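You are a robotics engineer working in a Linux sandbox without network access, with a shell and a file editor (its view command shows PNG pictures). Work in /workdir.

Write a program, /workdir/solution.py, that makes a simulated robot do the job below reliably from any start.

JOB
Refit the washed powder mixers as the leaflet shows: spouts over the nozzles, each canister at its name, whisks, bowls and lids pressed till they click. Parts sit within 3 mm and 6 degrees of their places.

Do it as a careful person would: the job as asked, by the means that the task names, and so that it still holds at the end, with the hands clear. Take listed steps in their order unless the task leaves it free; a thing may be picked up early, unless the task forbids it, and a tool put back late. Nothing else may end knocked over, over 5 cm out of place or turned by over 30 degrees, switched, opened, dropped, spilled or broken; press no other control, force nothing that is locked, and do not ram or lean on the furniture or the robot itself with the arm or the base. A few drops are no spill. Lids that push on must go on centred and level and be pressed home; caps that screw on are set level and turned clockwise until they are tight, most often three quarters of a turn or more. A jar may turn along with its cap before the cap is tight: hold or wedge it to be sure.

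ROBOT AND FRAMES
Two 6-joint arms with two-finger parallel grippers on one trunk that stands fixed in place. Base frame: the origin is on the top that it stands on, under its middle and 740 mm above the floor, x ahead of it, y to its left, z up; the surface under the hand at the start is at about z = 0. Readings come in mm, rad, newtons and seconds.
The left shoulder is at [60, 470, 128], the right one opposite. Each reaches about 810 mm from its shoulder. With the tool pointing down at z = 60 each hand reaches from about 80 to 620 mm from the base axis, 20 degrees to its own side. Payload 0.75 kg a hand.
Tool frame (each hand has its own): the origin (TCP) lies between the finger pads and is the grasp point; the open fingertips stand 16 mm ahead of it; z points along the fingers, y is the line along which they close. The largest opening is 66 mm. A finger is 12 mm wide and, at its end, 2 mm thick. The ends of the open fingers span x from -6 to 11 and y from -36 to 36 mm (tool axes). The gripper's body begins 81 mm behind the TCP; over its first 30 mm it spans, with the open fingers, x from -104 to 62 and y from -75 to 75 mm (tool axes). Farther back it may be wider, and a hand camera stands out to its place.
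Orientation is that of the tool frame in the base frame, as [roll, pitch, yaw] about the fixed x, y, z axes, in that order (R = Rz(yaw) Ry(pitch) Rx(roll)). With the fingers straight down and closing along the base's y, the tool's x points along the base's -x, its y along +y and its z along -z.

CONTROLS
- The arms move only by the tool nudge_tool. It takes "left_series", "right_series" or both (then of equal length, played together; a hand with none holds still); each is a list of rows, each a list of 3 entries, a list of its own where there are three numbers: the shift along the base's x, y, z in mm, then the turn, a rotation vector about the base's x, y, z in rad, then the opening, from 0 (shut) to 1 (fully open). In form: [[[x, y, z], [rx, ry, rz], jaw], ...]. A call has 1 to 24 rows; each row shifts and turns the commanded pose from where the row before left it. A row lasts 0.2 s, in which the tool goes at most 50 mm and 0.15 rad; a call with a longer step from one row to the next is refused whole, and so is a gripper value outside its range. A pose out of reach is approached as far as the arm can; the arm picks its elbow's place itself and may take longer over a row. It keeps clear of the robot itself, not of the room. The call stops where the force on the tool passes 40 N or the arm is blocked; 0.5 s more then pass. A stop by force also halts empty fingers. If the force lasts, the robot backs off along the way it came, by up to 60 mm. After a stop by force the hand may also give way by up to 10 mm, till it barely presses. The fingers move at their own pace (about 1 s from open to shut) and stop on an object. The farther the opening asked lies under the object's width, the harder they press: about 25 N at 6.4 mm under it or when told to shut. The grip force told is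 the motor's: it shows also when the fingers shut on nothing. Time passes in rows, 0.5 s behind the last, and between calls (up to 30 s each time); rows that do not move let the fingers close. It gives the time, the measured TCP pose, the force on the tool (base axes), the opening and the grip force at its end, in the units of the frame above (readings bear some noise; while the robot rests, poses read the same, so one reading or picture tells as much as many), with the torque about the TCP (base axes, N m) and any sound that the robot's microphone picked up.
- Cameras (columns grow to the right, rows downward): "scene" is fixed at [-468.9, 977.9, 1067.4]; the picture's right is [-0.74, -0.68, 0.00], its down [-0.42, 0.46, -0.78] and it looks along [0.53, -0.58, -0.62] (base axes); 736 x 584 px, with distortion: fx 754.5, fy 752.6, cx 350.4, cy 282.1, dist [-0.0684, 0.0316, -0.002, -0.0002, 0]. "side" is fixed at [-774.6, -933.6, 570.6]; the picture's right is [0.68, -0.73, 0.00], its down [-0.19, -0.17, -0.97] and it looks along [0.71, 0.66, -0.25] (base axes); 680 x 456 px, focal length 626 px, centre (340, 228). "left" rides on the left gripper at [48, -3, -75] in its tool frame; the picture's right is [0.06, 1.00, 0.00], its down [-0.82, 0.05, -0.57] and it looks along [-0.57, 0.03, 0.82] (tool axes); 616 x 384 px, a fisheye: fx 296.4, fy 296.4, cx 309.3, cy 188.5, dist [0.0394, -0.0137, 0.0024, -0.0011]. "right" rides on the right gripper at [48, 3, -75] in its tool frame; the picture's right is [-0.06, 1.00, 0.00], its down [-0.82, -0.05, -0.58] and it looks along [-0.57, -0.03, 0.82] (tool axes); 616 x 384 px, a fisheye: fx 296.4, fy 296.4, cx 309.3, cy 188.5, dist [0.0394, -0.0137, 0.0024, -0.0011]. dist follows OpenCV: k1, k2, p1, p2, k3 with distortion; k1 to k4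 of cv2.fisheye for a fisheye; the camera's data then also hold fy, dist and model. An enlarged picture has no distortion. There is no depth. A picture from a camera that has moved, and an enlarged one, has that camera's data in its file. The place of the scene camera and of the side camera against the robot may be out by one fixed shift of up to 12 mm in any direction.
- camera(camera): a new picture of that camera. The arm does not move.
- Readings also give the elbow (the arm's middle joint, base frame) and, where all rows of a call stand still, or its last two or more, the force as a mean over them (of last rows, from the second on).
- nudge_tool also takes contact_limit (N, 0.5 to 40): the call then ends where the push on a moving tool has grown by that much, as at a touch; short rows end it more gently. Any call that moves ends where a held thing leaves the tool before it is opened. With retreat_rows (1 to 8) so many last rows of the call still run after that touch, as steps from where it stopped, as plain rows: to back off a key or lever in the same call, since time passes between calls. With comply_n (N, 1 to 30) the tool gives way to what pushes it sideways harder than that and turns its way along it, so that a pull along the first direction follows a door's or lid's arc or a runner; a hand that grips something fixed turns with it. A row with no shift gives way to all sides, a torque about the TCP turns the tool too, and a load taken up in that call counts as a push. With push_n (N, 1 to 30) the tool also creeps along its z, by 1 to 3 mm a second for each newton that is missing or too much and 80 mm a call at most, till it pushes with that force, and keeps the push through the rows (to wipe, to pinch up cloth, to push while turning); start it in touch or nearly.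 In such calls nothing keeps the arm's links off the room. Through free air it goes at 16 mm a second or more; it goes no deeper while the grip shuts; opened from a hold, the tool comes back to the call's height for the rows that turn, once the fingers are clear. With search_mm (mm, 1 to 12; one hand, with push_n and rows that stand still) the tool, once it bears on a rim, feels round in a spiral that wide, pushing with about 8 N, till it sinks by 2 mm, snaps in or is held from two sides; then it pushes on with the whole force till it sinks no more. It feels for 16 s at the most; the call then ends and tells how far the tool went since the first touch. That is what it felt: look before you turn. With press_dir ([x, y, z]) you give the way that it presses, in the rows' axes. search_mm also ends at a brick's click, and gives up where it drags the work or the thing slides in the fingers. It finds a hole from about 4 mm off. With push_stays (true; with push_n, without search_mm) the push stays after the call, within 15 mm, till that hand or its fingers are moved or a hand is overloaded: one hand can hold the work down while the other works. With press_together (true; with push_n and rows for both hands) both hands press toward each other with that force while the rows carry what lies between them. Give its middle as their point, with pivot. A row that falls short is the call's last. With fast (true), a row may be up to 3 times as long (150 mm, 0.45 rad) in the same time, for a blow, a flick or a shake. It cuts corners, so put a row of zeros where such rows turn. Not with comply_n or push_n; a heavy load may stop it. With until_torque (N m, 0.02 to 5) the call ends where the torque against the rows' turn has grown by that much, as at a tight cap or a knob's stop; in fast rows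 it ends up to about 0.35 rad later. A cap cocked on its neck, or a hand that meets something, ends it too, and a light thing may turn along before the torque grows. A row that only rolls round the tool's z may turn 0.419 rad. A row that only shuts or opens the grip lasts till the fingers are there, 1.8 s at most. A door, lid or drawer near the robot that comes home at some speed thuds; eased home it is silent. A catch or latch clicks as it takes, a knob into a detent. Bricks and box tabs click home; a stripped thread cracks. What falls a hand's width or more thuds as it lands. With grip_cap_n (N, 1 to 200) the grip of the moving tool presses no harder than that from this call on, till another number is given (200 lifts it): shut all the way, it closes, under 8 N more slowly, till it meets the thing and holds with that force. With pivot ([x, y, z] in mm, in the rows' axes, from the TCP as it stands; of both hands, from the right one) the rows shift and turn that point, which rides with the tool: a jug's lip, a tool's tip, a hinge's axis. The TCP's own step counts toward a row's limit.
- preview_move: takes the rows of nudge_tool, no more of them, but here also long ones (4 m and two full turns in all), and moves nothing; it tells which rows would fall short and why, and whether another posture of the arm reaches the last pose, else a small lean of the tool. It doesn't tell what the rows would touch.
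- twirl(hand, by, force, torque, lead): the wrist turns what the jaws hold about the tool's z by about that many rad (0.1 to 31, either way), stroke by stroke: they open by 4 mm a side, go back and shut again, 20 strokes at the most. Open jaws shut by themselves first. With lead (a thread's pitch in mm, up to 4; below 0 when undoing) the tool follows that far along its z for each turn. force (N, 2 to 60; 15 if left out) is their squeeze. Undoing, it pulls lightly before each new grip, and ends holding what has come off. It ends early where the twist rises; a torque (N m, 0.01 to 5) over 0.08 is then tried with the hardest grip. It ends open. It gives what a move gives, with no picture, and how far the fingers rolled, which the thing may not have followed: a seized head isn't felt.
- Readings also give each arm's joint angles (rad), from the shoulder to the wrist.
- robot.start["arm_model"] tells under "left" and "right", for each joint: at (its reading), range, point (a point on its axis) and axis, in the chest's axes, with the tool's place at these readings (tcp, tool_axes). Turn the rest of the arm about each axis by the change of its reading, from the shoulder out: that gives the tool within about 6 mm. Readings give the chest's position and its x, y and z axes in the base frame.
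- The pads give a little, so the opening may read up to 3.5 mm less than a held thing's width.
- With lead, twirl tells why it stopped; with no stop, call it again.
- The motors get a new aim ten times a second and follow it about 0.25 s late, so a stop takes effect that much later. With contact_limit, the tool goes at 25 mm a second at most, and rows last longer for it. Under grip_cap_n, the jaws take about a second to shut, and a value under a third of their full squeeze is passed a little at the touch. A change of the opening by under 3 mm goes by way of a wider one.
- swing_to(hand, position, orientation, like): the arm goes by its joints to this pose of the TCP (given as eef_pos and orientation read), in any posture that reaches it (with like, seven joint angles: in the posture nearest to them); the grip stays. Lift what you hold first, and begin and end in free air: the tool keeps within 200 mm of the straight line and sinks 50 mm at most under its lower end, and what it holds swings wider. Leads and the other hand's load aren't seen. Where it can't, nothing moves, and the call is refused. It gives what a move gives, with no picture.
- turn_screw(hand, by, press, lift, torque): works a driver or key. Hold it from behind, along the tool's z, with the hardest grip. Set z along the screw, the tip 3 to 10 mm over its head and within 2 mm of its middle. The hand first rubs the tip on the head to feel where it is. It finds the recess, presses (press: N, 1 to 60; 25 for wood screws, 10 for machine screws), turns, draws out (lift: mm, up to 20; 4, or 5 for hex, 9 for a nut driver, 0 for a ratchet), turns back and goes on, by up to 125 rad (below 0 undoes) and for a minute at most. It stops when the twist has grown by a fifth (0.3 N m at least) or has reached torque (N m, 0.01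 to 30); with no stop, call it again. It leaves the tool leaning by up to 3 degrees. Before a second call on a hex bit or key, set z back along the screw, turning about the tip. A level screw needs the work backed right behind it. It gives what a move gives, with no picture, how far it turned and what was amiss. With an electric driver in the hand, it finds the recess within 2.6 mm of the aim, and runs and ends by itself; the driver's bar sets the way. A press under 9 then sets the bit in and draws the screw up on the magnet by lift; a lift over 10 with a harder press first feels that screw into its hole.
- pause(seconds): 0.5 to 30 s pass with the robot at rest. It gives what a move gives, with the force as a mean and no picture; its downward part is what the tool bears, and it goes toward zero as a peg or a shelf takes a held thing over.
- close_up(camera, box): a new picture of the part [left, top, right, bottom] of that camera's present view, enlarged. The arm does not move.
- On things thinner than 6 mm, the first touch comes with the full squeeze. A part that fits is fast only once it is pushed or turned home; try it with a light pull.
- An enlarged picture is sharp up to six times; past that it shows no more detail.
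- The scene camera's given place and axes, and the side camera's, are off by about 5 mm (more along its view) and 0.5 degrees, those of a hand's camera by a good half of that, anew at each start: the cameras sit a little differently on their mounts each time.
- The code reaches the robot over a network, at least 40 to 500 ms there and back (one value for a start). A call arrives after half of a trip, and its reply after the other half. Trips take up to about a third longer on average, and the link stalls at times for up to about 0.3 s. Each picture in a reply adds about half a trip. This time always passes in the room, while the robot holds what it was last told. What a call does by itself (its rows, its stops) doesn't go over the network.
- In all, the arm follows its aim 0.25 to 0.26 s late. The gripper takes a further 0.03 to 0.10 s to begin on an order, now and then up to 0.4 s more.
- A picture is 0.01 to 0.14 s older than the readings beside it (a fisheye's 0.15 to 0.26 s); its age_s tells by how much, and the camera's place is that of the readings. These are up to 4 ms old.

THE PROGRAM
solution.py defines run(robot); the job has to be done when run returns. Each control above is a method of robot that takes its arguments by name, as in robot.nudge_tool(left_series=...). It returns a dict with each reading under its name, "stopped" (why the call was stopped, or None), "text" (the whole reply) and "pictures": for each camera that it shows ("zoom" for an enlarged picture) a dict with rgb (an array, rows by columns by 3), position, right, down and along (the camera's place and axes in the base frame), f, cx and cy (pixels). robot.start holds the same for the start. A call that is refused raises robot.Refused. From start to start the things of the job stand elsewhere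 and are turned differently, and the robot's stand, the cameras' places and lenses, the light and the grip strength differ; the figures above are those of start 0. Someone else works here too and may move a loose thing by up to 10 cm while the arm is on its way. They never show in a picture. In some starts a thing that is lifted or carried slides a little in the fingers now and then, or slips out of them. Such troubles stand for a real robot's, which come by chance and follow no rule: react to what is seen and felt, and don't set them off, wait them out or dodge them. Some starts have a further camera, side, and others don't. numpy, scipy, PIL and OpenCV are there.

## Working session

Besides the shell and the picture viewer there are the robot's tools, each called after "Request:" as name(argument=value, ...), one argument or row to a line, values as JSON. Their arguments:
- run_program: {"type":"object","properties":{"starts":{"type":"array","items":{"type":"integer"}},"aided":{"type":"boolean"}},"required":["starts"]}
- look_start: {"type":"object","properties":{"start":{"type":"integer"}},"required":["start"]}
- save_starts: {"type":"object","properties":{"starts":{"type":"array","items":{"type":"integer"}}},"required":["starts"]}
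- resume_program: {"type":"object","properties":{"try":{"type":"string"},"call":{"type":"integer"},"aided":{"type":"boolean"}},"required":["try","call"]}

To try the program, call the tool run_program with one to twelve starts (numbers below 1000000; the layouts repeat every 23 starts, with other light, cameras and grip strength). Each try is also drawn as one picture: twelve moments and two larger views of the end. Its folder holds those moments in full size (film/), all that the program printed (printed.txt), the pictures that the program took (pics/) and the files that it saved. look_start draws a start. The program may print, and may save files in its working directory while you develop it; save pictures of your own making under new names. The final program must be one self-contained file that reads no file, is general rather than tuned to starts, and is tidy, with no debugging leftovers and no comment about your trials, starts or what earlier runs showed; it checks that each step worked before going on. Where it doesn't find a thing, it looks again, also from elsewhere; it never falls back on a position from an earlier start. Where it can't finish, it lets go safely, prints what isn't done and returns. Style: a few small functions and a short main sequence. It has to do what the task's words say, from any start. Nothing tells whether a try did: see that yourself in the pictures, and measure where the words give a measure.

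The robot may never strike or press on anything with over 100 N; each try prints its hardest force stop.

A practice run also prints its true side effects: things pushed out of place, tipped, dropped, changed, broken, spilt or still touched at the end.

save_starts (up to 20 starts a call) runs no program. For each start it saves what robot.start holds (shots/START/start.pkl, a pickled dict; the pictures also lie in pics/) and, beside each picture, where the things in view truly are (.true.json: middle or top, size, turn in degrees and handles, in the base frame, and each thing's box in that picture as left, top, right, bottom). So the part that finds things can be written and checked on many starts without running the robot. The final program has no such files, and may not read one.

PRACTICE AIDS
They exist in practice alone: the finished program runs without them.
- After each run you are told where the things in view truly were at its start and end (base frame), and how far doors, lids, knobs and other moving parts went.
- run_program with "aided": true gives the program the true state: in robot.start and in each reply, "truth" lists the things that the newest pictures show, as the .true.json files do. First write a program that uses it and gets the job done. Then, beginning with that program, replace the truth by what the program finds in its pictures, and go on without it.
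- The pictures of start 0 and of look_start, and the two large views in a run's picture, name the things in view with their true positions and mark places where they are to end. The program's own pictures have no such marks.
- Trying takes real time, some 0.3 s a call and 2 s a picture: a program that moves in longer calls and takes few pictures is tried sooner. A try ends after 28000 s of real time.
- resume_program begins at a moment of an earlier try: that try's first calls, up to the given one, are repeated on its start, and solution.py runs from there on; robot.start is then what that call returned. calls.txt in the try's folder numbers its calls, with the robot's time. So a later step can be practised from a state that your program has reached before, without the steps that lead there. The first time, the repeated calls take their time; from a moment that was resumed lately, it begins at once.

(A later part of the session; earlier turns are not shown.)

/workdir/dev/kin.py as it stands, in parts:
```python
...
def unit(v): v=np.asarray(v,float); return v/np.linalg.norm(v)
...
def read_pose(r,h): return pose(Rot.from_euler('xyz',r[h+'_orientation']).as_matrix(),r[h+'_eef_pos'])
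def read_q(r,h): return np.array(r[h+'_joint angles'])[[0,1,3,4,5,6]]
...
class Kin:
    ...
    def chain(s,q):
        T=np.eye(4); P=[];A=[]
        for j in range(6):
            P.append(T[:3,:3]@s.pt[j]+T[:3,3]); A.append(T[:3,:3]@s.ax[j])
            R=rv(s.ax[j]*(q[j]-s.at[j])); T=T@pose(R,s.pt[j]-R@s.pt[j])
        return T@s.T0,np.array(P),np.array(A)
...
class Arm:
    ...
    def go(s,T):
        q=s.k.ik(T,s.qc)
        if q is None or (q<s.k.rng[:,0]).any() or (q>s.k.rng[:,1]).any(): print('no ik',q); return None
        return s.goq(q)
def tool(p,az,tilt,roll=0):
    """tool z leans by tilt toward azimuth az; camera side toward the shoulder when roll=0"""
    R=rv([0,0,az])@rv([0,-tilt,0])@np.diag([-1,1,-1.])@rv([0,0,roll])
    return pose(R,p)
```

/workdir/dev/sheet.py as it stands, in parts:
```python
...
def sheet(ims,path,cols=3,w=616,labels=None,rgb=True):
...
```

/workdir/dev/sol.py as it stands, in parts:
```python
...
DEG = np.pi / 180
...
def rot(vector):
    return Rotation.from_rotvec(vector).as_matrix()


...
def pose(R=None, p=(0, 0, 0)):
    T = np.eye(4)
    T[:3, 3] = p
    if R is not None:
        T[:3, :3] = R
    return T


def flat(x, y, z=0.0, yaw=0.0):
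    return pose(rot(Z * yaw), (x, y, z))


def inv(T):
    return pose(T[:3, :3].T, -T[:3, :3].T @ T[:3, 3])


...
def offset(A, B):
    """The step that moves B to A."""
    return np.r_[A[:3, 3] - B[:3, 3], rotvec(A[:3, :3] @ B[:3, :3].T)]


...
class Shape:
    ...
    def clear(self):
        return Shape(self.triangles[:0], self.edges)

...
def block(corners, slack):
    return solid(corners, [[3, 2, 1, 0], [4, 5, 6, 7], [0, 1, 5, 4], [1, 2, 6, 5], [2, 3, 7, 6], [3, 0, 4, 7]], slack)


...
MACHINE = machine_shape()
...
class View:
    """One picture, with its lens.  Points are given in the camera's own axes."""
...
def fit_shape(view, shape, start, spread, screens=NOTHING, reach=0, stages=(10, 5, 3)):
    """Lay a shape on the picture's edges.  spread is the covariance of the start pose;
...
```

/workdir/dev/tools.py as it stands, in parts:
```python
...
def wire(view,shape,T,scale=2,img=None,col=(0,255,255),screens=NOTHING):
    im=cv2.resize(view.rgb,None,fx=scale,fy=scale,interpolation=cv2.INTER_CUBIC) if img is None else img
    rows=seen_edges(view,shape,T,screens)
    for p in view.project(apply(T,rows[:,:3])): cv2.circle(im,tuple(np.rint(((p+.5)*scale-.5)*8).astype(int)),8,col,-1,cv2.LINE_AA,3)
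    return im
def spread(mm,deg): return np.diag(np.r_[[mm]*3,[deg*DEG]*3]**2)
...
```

```bash
cd /workdir; cat runs/008_start5/printed.txt
```

```text
m 5.0 [0. 0. 0. 0. 0. 0.] [-5.7 -6.8 -0.1  0.3  4.1 -7.4] [1.6 2.1 2.6] [ -2.7 -10.  -12.7  -1.9  -3.8  -0.4]
p 6.5 [0. 0. 0. 0. 0. 0.] [-5.7 -6.8  1.9 -1.7  1.1 -6.4] [1.8 1.9 2.1] [ -7.1  -9.9 -11.5  -3.8  -2.6  -0.4]
p 8.0 [0. 0. 0. 0. 0. 0.] [-5.7 -6.8  1.9 -1.7  1.1 -6.4] [1.8 2.  1.6] [-2.8 -8.9 -8.  -1.9 -1.1 -0.3]
p 9.4 [0. 0. 0. 0. 0. 0.] [-5.7 -4.8  3.9 -1.7  1.1 -6.4] [1.7 2.1 1.3] [ 0.4 -5.2 -4.9 -0.1 -1.  -0.5]
z 10.6 [0. 0. 0. 0. 0. 0.] [-5.7 -4.8  3.9 -1.7  1.1 -6.4] [1.7 2.2 1.1] [ 1.  -9.2 -7.8 -0.3 -0.8 -0.6]
z 11.8 [0. 0. 0. 0. 0. 0.] [-5.7 -4.8  3.9 -1.7  1.1 -6.4] [1.6 2.3 1. ] [-3.6 -2.4 -3.  -1.4 -0.4 -0.2]
z 13.0 [0. 0. 0. 0. 0. 0.] [-5.7 -4.8  3.9 -1.7  1.1 -6.4] [1.6 2.3 0.8] [ 0.7 -5.3 -3.8  0.1 -0.1 -0.2]
m 14.2 [3. 0. 0. 0. 0. 0.] [-5.7 -4.8  3.9 -3.7  1.1 -2.4] [2.8 3.  0.6] [-6.6 -2.8 -3.  -2.7 -0.6  0.2]
p 15.6 [3. 0. 0. 0. 0. 0.] [-5.7 -4.8  4.9 -3.7  1.1 -2.4] [2.7 3.  0.2] [-2.2 -6.7 -6.1 -1.4 -1.  -0.4]
m 16.8 [6. 0. 0. 0. 0. 0.] [ 3.3 -4.8  6.9 -4.7 -5.9 -0.4] [ 1.5  1.4 -0.1] [  1.6 -10.  -14.3  -0.1  -4.9  -0.4]
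m 18.0 [9. 0. 0. 0. 0. 0.] [10.3 -4.8  8.9 -6.7 -5.9  6.6] [ 0.2  1.1 -0.7] [-2.1 -4.3 -8.9 -1.8 -3.7 -0.7]
m 19.3 [12.  0.  0.  0.  0.  0.] [12.3 -4.8  8.9 -8.7 -3.9  9.6] [ 0.5  2.  -1.1] [-1.4 -2.   2.1 -0.2  1.9  0.5]
p 20.8 [12.  0.  0.  0.  0.  0.] [12.3 -2.8  8.9 -8.7  1.1  7.6] [ 0.1  2.6 -1.7] [ 1.5 -0.9  1.7  0.5  1.6 -0.1]
m 21.9 [15.  0.  0.  0.  0.  0.] [14.3 -2.8  8.9 -8.7  1.1  7.6] [ 0.8  2.8 -1.8] [-1.8 -1.1  2.7 -0.1  2.2  0.3]
m 23.2 [18.  0.  0.  0.  0.  0.] [19.3 -0.8  8.9 -8.7  1.1  7.6] [ 0.5  2.3 -2.7] [-0.7 -3.2  6.2 -0.1  5.5 -0.4]
m 24.3 [21.  0.  0.  0.  0.  0.] [19.3 -0.8  8.9  0.3  1.1  4.6] [ 0.3  2.3 -2.9] [-2.  -2.8  7.4 -0.9  6.   0.1]
p 25.8 [21.  0.  0.  0.  0.  0.] [19.3  0.2  6.9  0.3  1.1  2.6] [ 0.3  2.1 -2.8] [-2.   1.2  9.6 -0.2  5.8  0.6]
m 27.0 [24.  0.  0.  0.  0.  0.] [19.3  0.2  6.9  0.3  1.1  2.6] [ 1.4  2.6 -2.7] [ 0.6 -1.1  2.9  0.6  2.4  0.4]
m 28.2 [27.  0.  0.  0.  0.  0.] [21.3  0.2  6.9  0.3  1.1  4.6] [ 1.9  2.8 -2.6] [-2.  -1.2 -1.1 -0.3 -0.7  0.3]
m 29.4 [30.  0.  0.  0.  0.  0.] [24.3  0.2  6.9 -1.7 -3.9  4.6] [ 2.2  1.8 -2.6] [ -3.   -1.3 -11.4  -1.7  -6.8   0. ]
p 30.9 [30.  0.  0.  0.  0.  0.] [24.3  0.2  8.9 -3.7 -5.9  4.6] [ 1.7  1.7 -3. ] [ 1.9 -1.5 -4.8  0.8 -2.8  0.5]
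m 32.0 [30.  3.  0.  0.  0.  0.] [24.3  0.2  8.9 -3.7 -5.9  4.6] [ 1.6  1.8 -1.8] [-3.5 -5.2 -9.1 -1.7 -3.5  0.3]
p 33.5 [30.  3.  0.  0.  0.  0.] [24.3  0.2 10.9 -3.7 -5.9  4.6] [ 1.5  2.2 -2.2] [-6.1 -7.4 -8.8 -2.3 -2.   0.5]
m 34.7 [30.  6.  0.  0.  0.  0.] [24.3  0.2 10.9 -1.7 -2.9  2.6] [ 1.2  3.  -1.3] [-0.9  0.5  7.   0.2  4.3  0.5]
m 35.9 [30.  9.  0.  0.  0.  0.] [26.3  2.2 10.9 -1.7 -2.9  2.6] [ 0.8  3.1 -0.4] [-2.6  1.7  7.6 -0.7  4.4  0.3]
m 37.0 [30. 12.  0.  0.  0.  0.] [26.3  2.2 10.9 -1.7 -3.9  2.6] [0.8 2.7 0.7] [-1.7 -0.   1.9 -0.3  2.   0.3]
p 38.5 [30. 12.  0.  0.  0.  0.] [26.3  4.2 10.9 -1.7 -5.9  2.6] [0.7 2.7 0.2] [-2.1 -6.5 -3.5 -0.8  1.   0.3]
m 39.7 [30. 15.  0.  0.  0.  0.] [26.3  7.2 10.9 -1.7 -5.9  0.6] [ 0.8  2.3 -0.5] [-1.6 -4.9  0.9 -0.1  2.6  0.8]
m 40.9 [30. 18.  0.  0.  0.  0.] [26.3  9.2 10.9 -1.7 -7.9  0.6] [0.7 2.2 0.3] [-3.6 -3.3 -2.1 -1.6  0.9  0.3]
m 42.0 [30. 21.  0.  0.  0.  0.] [28.3 14.2 10.9 -3.7 -7.9  2.6] [ 0.9  2.2 -0.6] [-3.4 -2.5  3.1 -1.1  2.9 -0. ]
p 43.7 [30. 21.  0.  0.  0.  0.] [28.3 14.2 10.9 -3.7 -7.9  2.6] [ 0.8  2.1 -0.8] [ 0.9 -3.8  0.9  0.7  1.9 -0.3]
m 44.9 [30. 24.  0.  0.  0.  0.] [28.3 18.2 10.9 -3.7 -5.9  2.6] [ 0.7  2.6 -1.2] [-2.5 -2.7  1.6 -0.8  2.3  0.6]
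m 46.0 [30. 27.  0.  0.  0.  0.] [28.3 18.2 10.9 -3.7 -5.9  2.6] [0.6 2.8 0. ] [-3.  -5.1  2.3 -1.1  3.9  0.3]
m 47.2 [30. 30.  0.  0.  0.  0.] [29.3 26.2 10.9 -4.7 -2.9  6.6] [ 0.1  2.5 -2.3] [-1.3  3.9 14.3  0.1  7.9 -0.5]
p 48.7 [30. 30.  0.  0.  0.  0.] [29.3 28.2 10.9 -4.7 -2.9  6.6] [ 0.   2.4 -2.3] [-2.4 -2.9  6.9 -0.7  5.8 -0.5]
z8 51.3 [30. 30.  0.  0.  0.  0.] [29.3 28.2 10.9 -4.7 -2.9  6.6] [-0.1  2.1 -2.2] [-5.7 -2.8  6.4 -1.9  5.5 -0.1]
z8 53.9 [30. 30.  0.  0.  0.  0.] [31.3 28.2  8.9 -4.7 -2.9  6.6] [-0.1  1.9 -2.4] [-5.2 -2.7  5.9 -2.2  5.1 -0.4]
```

```bash
cd /workdir; cat > dev/calib2.py <<'E'
from tools import *; import kin
from scipy.optimize import least_squares
AM=pickle.load(open('dev/allmach.pkl','rb')); D=pickle.load(open('dev/calib.pkl','rb'))
def grav(k,q):
    T,P,A=k.chain(q); masses=[(P[1]*.4+P[2]*.6,.8,1),(P[2]*.5+P[3]*.5,.32,2),(P[3]*.5+P[4]*.5,.41,3),(P[4]*.4+P[5]*.6,.12,4),(T[:3,3]-T[:3,2]*105-T[:3,0]*8,.6,5)]
    return np.array([sum(np.cross(c-P[j],[0,0,-9.81*m])@A[j] for c,m,l in masses if l>=j) for j in range(6)])/1000
def model(x,k,o,use):
    q=o['q']; dq=x[:6]*use[0]+x[6:12]*o['g']*use[1]+x[12:18]*np.tanh(o['g']/.05)*use[2]+x[30:36]*np.clip((o['qc']-q)/.005,-1,1)*use[5]
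    T=k.fk(q+dq); m=x[18:24]*use[3]; b=x[24:30]*use[4]
    return pose(rot(b[3:]),b[:3]*200)@T@pose(rot(m[3:]),m[:3]*200)@inv(k.fk(q))@o['stated']
def solve(s,use,verbose=False):
    am,O=D[s]; K={h:kin.Kin(dict(arm_model=am),h) for h in ('left','right')}
    for o in O: o['q']=kin.read_q(o['r'],o['h']); o['g']=grav(K[o['h']],o['q'])
    G=[o for o in O if o['support']>.5]
    def errs(x,G):
        M=flat(x[72],x[73],x[74],x[75])
        return np.array([offset(M@inv(o['T']),model(x[:36] if o['h']=='left' else x[36:72],K[o['h']],o,use)) for o in G])
    def res(x): return np.r_[(errs(x,G)*[1,1,1,250,250,250]).ravel(),x[:72]/.05,x[74]/2]
    r=least_squares(res,np.r_[np.zeros(72),np.mean(AM[s],0)[:2],0,0],loss='soft_l1',max_nfev=12)
    e=errs(r.x,G); print(s,use,len(G),'median abs',np.median(np.abs(e[:,:3]),0),np.median(np.abs(e[:,3:]),0)/DEG,r.x[72:75],r.x[75]/DEG)
    if verbose: print(r.x[:72].reshape(-1,6)*1000)
    return r.x,K
if __name__=='__main__':
  for s in (5,8):
    x,K=solve(s,[1,1,1,1,0,0])
    am,L=pickle.load(open(f'runs/007_start{s}/log.pkl','rb')); L=[l for l in L if l['tag']=='calib']
    for o,l in zip(D[s][1],L):
        C=model(x[:36] if o['h']=='left' else x[36:72],K[o['h']],o,[1,1,1,1,0,0]); T0=inv(C)@flat(*x[72:76]); A=np.eye(6); A[:3,3:]=-np.cross(np.eye(3),T0[:3,3])
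        f=fit_shape(View(l['zoom']),MACHINE,T0,A@spread(6,2)@A.T,reach=15,stages=(6,3,3)); o.update(T=f.T,W=f.weight,support=f.support)
    for use in ([1,0,0,0,0,0],[0,0,0,1,0,0],[1,0,0,1,0,0],[1,1,0,1,0,0],[1,1,1,1,0,0]): solve(s,use)
    solve(s,[1,1,1,1,1,1],True)
  pickle.dump(D,open('dev/calib2.pkl','wb'))
E
time python3 dev/calib2.py
```

```text
5 [1, 1, 1, 1, 0, 0] 51 median abs [1.28 1.21 1.68] [0.37 0.51 0.18] [310.86  -3.48  -0.  ] 0.6519564254796288
5 [1, 0, 0, 0, 0, 0] 51 median abs [0.97 0.92 1.45] [0.11 0.1  0.14] [310.87  -3.45  -0.  ] 0.7946300545012968
5 [0, 0, 0, 1, 0, 0] 51 median abs [1.44 1.94 1.21] [0.79 0.43 0.18] [310.88  -3.5   -0.01] 0.012864198953455478
5 [1, 0, 0, 1, 0, 0] 51 median abs [0.84 0.83 1.39] [0.14 0.12 0.13] [310.86  -3.48  -0.  ] 0.6104326471685415
5 [1, 1, 0, 1, 0, 0] 51 median abs [0.88 1.19 0.95] [0.19 0.15 0.3 ] [310.86  -3.48  -0.  ] 0.8523077892671808
5 [1, 1, 1, 1, 0, 0] 51 median abs [1.7  3.48 2.36] [0.19 0.4  0.66] [310.86  -3.48  -0.  ] 1.4320015916435271
5 [1, 1, 1, 1, 1, 1] 51 median abs [1.15 1.11 0.88] [0.36 0.66 0.48] [310.86  -3.48  -0.  ] 0.6091386541487652
[[ -5.99  -0.39   1.3   11.85   7.27   4.17]
 [ -0.    -1.37   4.1   -1.09   0.12  -0.02]
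 [ -0.    -0.39   1.3   -5.92  -0.36  -0.33]
 [ -2.66  -0.17  -2.23   5.1    1.72  -4.17]
 [  0.29  -0.26   3.27   2.31   6.76   5.25]
 [  1.2   -0.25   0.03  -6.01  -1.64   2.41]
 [ -0.4   -0.89  -0.5    4.74  -2.9   14.66]
 [  0.     0.75  -2.1   -0.02  -0.41   0.03]
 [  0.    -0.89  -0.5    0.24  -1.42   0.53]
 [ -1.68   4.21   0.91  -0.59  -1.2   14.66]
 [ -5.37   2.68  -0.59  -1.85  -4.95 -12.26]
 [ -1.37  -0.86   0.95  -2.09  -2.1    4.98]]
8 [1, 1, 1, 1, 0, 0] 46 median abs [0.72 0.81 0.87] [0.11 0.15 0.09] [316.18   2.12  -0.  ] 0.19900590399419302
8 [1, 0, 0, 0, 0, 0] 51 median abs [1.89 1.48 0.86] [0.19 0.29 0.22] [316.18   2.12  -0.  ] -0.34237080549951937
8 [0, 0, 0, 1, 0, 0] 51 median abs [1.24 1.58 1.08] [1.17 0.69 0.37] [315.68   1.74   1.07] 0.35524429569554256
8 [1, 0, 0, 1, 0, 0] 51 median abs [0.53 0.56 0.77] [0.09 0.14 0.06] [316.18   2.11  -0.  ] -0.2062700822335807
8 [1, 1, 0, 1, 0, 0] 51 median abs [0.66 0.99 0.85] [0.21 0.46 0.13] [316.18   2.12   0.  ] 0.24766274575253577
8 [1, 1, 1, 1, 0, 0] 51 median abs [0.58 0.91 0.72] [0.22 0.3  0.15] [316.18   2.12  -0.  ] 0.2369038443625919
8 [1, 1, 1, 1, 1, 1] 51 median abs [0.83 0.67 1.53] [0.21 0.13 0.15] [316.18   2.12   0.  ] 0.22812026695385282
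[[  6.62   1.79   0.08 -28.47  -6.76 -13.95]
 [  0.    -1.82  -0.36   0.72  -0.55   0.05]
 [ -0.     2.47   0.08  -0.14  -2.82   0.9 ]
 [ -4.25  -0.58   3.94 -11.76   4.51  13.95]
 [  1.27  -1.38  -4.31   7.82 -15.98  -9.98]
 [  5.66  -0.77   4.12  24.67  -0.6  -11.96]
 [  1.46   1.24  -0.21 -12.47  -2.81  -2.82]
 [ -0.    -0.36  -0.79  -0.42  -0.52  -0.  ]
 [  0.     1.24  -0.21  -1.13  -2.23  -0.09]
 [-10.2   -1.95   2.97  -1.45   0.26  -2.82]
 [  2.08   2.04  -1.67  -7.31  -3.74   6.94]
 [  2.28  -2.48   1.26   3.39   0.74  -2.17]]
real	2m27.608s
user	2m41.457s
sys	0m0.305s
```

```bash
cd /workdir; cat > dev/calib3.py <<'E'
from calib2 import *
D=pickle.load(open('dev/calib2.pkl','rb'))
def skew(v): return np.cross(np.eye(3),v)
def solve(s,use,verbose=False):
    am,O=D[s]; K={h:kin.Kin(dict(arm_model=am),h) for h in ('left','right')}
    G=[o for o in O if o['support']>.5]; x=np.r_[np.zeros(72),np.mean(AM[s],0)[:2],0,0]
    sig=np.r_[np.tile(np.r_[[.05]*6,[.05]*6,[.02]*6,[.02]*3,[.02]*3,[.01]*6,[.01]*6],2),100,100,1,.1]
    sc=np.array([1,1,1,300,300,300])
    for it in range(6):
        H=np.diag(1/sig**2); g=-np.r_[x[:72],0,0,x[74],0]/sig**2; E=[]; M=flat(*x[72:])
        for o in G:
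            k=K[o['h']]; b=0 if o['h']=='left' else 36; C=model(x[b:b+36],k,o,use); Cm=M@inv(o['T']); e=offset(Cm,C); E.append(e)
            T,P,A=k.chain(o['q']); Jq=np.vstack([np.cross(A,C[:3,3]-P).T,A.T]); R=T[:3,:3]
            Jm=np.block([[R*200,-skew(C[:3,3]-T[:3,3])@R],[0*R,R]]); Jb=np.block([[np.eye(3)*200,-skew(C[:3,3])],[0*R,np.eye(3)]])
            J=np.zeros((6,76)); J[:,b:b+36]=np.hstack([Jq*use[0],Jq*o['g']*use[1],Jq*np.tanh(o['g']/.05)*use[2],Jm*use[3],Jb*use[4],Jq*np.clip((o['qc']-o['q'])/.005,-1,1)*use[5]])
            J[:3,72:75]=-np.eye(3); J[:,75]=-np.r_[np.cross(Z,Cm[:3,3]-M[:3,3]),Z]
            w=sc**2/.5/(1+np.sum((e*sc)**2)/6 if it else 1)
            H+=J.T@(J*w[:,None]); g+=J.T@(w*e)
        x+=np.linalg.solve(H,g)
    E=np.array(E); print(s,use,len(G),'rms',1.48*np.median(np.abs(E[:,:3]),0),1.48*np.median(np.abs(E[:,3:]),0)/DEG,x[72:75],'%.2f'%(x[75]/DEG))
    if verbose: print((x[:72].reshape(-1,6)*1000)[np.array(use*2)>0])
    return x,E,G
if __name__=='__main__':
  for s in (5,8):
    for use in ([1,0,0,1,0,0],[1,1,0,1,0,0],[1,0,1,1,0,0],[1,1,1,1,1,0],[1,1,1,1,0,1]): solve(s,use,use in([1,1,1,1,0,1],))
E
time python3 dev/calib3.py
```

```text
5 [1, 0, 0, 1, 0, 0] 51 rms [0.54 0.53 1.25] [0.06 0.13 0.1 ] [315.51   2.36  -1.  ] 0.84
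5 [1, 1, 0, 1, 0, 0] 51 rms [0.47 0.52 1.17] [0.07 0.12 0.11] [315.73   2.35  -1.05] 0.84
5 [1, 0, 1, 1, 0, 0] 51 rms [0.53 0.57 1.2 ] [0.06 0.11 0.11] [315.43   2.46  -1.07] 0.85
5 [1, 1, 1, 1, 1, 0] 51 rms [0.49 0.45 0.75] [0.06 0.1  0.12] [313.48   1.98   0.21] 0.75
5 [1, 1, 1, 1, 0, 1] 51 rms [0.53 0.59 1.2 ] [0.06 0.12 0.1 ] [315.65   2.27  -1.14] 0.84
[[-36.76  -2.69 -18.8   47.89  39.06  -4.56]
 [  0.     0.01   7.12  -3.14  -6.68  -1.2 ]
 [  0.    -0.43  -3.01   0.8   -0.8   -3.89]
 [ -1.2    5.96  18.1    5.51   3.25   0.73]
 [ -0.3   -0.09  -0.34   0.69  -0.82  -0.1 ]
 [  8.72   2.99 -10.14   0.35 -19.    51.55]
 [  0.     0.05   2.61  -1.84  -4.89  -0.11]
 [  0.     0.48  -1.62  -0.27   0.69  -1.17]
 [-13.74   0.43 -13.38   1.12   1.7    8.25]
 [ -0.37   0.46  -0.25   0.92  -0.27  -0.55]]
8 [1, 0, 0, 1, 0, 0] 51 rms [0.82 0.91 1.07] [0.1  0.16 0.09] [317.16   0.26  -1.54] -0.23
8 [1, 1, 0, 1, 0, 0] 51 rms [0.77 0.87 0.95] [0.1  0.14 0.07] [317.36   1.03  -1.79] -0.16
8 [1, 0, 1, 1, 0, 0] 51 rms [0.88 0.89 1.13] [0.09 0.15 0.07] [316.95   0.36  -1.46] -0.21
8 [1, 1, 1, 1, 1, 0] 51 rms [0.54 0.64 0.66] [0.08 0.1  0.08] [317.8    1.48   0.71] 0.04
8 [1, 1, 1, 1, 0, 1] 51 rms [0.86 0.86 0.82] [0.09 0.13 0.06] [317.22   1.14  -1.54] -0.15
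[[ 31.57   2.65 -11.86 -76.99 -15.18 -31.9 ]
 [  0.     0.75   3.99  -3.82  -3.99   0.97]
 [  0.     1.82  -1.9    0.29   0.55   3.18]
 [-18.15   2.64   5.49  -9.92   6.05   5.11]
 [ -0.77   1.4    0.19  -0.6   -0.98  -0.16]
 [  9.13   3.45 -46.5  -25.49  -2.84  -1.64]
 [  0.     0.13  14.57   5.61  -6.51  -0.23]
 [  0.     0.55  -7.44  -1.1   -1.82  -0.66]
 [-28.75   2.37  -0.67  -4.14  -0.38  -0.26]
 [ -0.7   -0.19   0.34   0.55   0.65  -0.7 ]]
real	0m4.258s
user	0m3.650s
sys	0m0.124s
```

```bash
cd /workdir; cat > dev/dims_finger.py <<'E'
from tools import *; import kin
views=[];gaps=[];Ts=[]
for s in (5,8):
    am,L=pickle.load(open(f'runs/007_start{s}/log.pkl','rb')); F=[l for l in L if l['tag']=='finger']
    for l in F:
        v=View(l['zoom']); views.append(v); gaps.append(l['r']['right_finger_gap']); Ts.append(inv(v.stated)@kin.read_pose(l['r'],'right'))
print(inv(Ts[0]),inv(Ts[6]))
def tri(obs,sign):
    A=np.zeros((3,3));b=np.zeros(3)
    for i,uv in obs:
        v=views[i]; C=inv(Ts[0]); d=unit(C[:3,:3]@np.r_[(np.array(uv)-[616*(i//2),0]-v.centre)/v.focal,1]); o=C[:3,3]-sign*Y*gaps[i]/2
        Pm=np.eye(3)-np.outer(d,d); A+=Pm; b+=Pm@o
    return np.linalg.solve(A,b)
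for n,sg,obs in [('tipA',-1,[(0,(141,97)),(2,(836,93)),(4,(1518,89))]),('tipB',-1,[(0,(153,139)),(2,(844,135)),(4,(1522,132))]),('hole',-1,[(0,(113,168)),(2,(818,163)),(4,(1507,160))]),('holeend',-1,[(2,(717,551)),(4,(1449,548))]),('corner',-1,[(2,(708,593)),(4,(1444,590))]),('notch',-1,[(2,(682,204)),(4,(1428,197))]),
  ('tipA',1,[(0,(464,78)),(2,(998,83)),(4,(1548,86))]),('tipB',1,[(0,(457,124)),(2,(996,127)),(4,(1548,130))]),('hole',1,[(0,(496,147)),(2,(1019,151)),(4,(1561,156))]),('holeend',1,[(2,(1138,540)),(4,(1631,544))]),('corner',1,[(2,(1150,585)),(4,(1638,587))]),('notch',1,[(2,(1138,181)),(4,(1612,187))]),('cyltop',1,[(2,(1200,159)),(4,(1642,167))])]:
    print(n,sg,tri(obs,sg))
E
python3 dev/dims_finger.py; python3 - <<'E'
import cv2,numpy as np
ims=[cv2.imread(f'/workdir/runs/006_start0/film/{f}') for f in sorted(__import__('os').listdir('/workdir/runs/006_start0/film'))]
print([i.shape for i in ims][:2])
E
cat > solution.py <<'E'
import sys; sys.path.insert(0,'/workdir/dev')
from kin import *
def run(robot):
    L=Arm(robot,'left'); R=Arm(robot,'right'); d=np.radians; log=[]
    R.go(tool([230,-180,290],d(90),d(50)))
    for az in (0,-90,-45):
        L.go(tool([230,130,200],d(az),0))
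        log.append((robot.pause(seconds=.5),robot.close_up(camera='right',box=[140,0,470,250])['pictures']['zoom']))
    pickle.dump(log,open('log.pkl','wb'))
E
```

```text
[[ -0.06  -0.82  -0.57  47.33]
 [  1.    -0.05  -0.03   2.83]
 [  0.    -0.58   0.82 -75.33]
 [  0.     0.     0.     1.  ]] [[ -0.06  -0.82  -0.58  47.78]
 [  1.    -0.05  -0.04   2.68]
 [  0.    -0.58   0.82 -75.34]
 [  0.     0.     0.     1.  ]]
tipA -1 [10.37 -0.47 17.6 ]
tipB -1 [ 0.58 -0.4  17.79]
hole -1 [ 3.93 -2.37  0.26]
holeend -1 [-15.39  -7.98 -53.61]
corner -1 [-17.02  -8.29 -57.01]
notch -1 [ 20.63  -6.86 -35.61]
tipA 1 [10.35 -0.25 18.17]
tipB 1 [ 0.76 -0.63 17.32]
hole 1 [4.1  1.49 0.47]
holeend 1 [-14.29   6.48 -53.95]
corner 1 [-15.92   6.78 -57.4 ]
notch 1 [ 21.78   5.43 -37.18]
cyltop 1 [ 27.54   6.85 -43.16]
[(400, 640, 3), (400, 640, 3)]
```

Request:
run_program(
  starts=[5],
)

```text
start 5: the program ran to its end; ended at 20 s after 10 calls; force stops 0; side effects: none; picture: runs/009_start5/film.png
truly, at the start (base frame, mm): bowl seal middle [318.0, 231.0, 5.0], turned 41.0 degrees; drink nozzle middle [198.0, -115.0, 17.0], turned -137.0 degrees; steam trap middle [408.0, 214.0, 10.0], turned -113.0 degrees; matcha canister middle [362.0, -488.0, 50.0], turned -164.0 degrees; bowl seal middle [495.0, 343.0, 5.0], turned -144.0 degrees; drink nozzle middle [66.0, -88.0, 17.0], turned -29.0 degrees; steam trap middle [579.0, -44.0, 10.0], turned 169.0 degrees; cocoa canister middle [448.0, 465.0, 50.0], turned 113.0 degrees; whisk wheel middle [192.0, 68.0, 13.0], turned 3.0 degrees; mixer bowl middle [369.0, -192.0, 31.0], turned -76.0 degrees; canister lid middle [583.0, -155.0, 14.0], turned -170.0 degrees; whisk wheel middle [186.0, 135.0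, 13.0], turned 142.0 degrees; mixer bowl middle [357.0, -303.0, 31.0], turned -72.0 degrees; canister lid middle [510.0, 145.0, 14.0], turned -160.0 degrees; nozzle stand middle [255.0, -215.0, 11.0], turned -90.0 degrees
truly, at the end (base frame, mm): bowl seal middle [318.0, 231.0, 5.0], turned 41.0 degrees; drink nozzle middle [198.0, -115.0, 17.0], turned -137.0 degrees; steam trap middle [408.0, 214.0, 10.0], turned -113.0 degrees; matcha canister middle [362.0, -488.0, 50.0], turned -164.0 degrees; bowl seal middle [495.0, 343.0, 5.0], turned -144.0 degrees; drink nozzle middle [66.0, -88.0, 17.0], turned -29.0 degrees; steam trap middle [579.0, -44.0, 10.0], turned 169.0 degrees; cocoa canister middle [448.0, 465.0, 50.0], turned 113.0 degrees; whisk wheel middle [192.0, 68.0, 13.0], turned 3.0 degrees; mixer bowl middle [369.0, -192.0, 31.0], turned -76.0 degrees; canister lid middle [583.0, -155.0, 14.0], turned -170.0 degrees; whisk wheel middle [186.0, 135.0, 13.0], turned 142.0 degrees; mixer bowl middle [357.0, -303.0, 31.0], turned -72.0 degrees; canister lid middle [510.0, 145.0, 14.0], turned -160.0 degrees; nozzle stand middle [255.0, -215.0, 11.0], turned -90.0 degrees
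```

```bash
cd /workdir; cat > /tmp/t.py <<'E'
import sys; sys.path.insert(0,'dev')
from calib3 import *
x,E,G=solve(5,[1,1,0,1,0,0]); am=D[5][0]; K={h:kin.Kin(dict(arm_model=am),h) for h in ('left','right')}
L=pickle.load(open('runs/009_start5/log.pkl','rb')); ims=[]
for r,p in L:
    v=View(p); q=kin.read_q(r,'right'); o=dict(q=q,qc=q,g=grav(K['right'],q),stated=v.stated); C=model(x[36:72],K['right'],o,[1,1,0,1,0,0])
    q=kin.read_q(r,'left'); T=K['left'].fk(q+x[:6]+x[6:12]*grav(K['left'],q))
    S=box(-104,62,-75,75,-111,-81)+box(-6,6,33,35,0,16)+box(-6,6,-35,-33,0,16)+box(-20,20,-50,50,-60,-40).clear()
    ims.append(wire(v,S,inv(C)@T,img=cv2.resize((255*(v.rgb/255.)**.55).astype(np.uint8),None,fx=2,fy=2))[::-1,::-1])
sheet(ims,'pics/a.png',w=640)
E
python3 /tmp/t.py
```

```text
5 [1, 1, 0, 1, 0, 0] 51 rms [0.47 0.52 1.17] [0.07 0.12 0.11] [315.73   2.35  -1.05] 0.84
```

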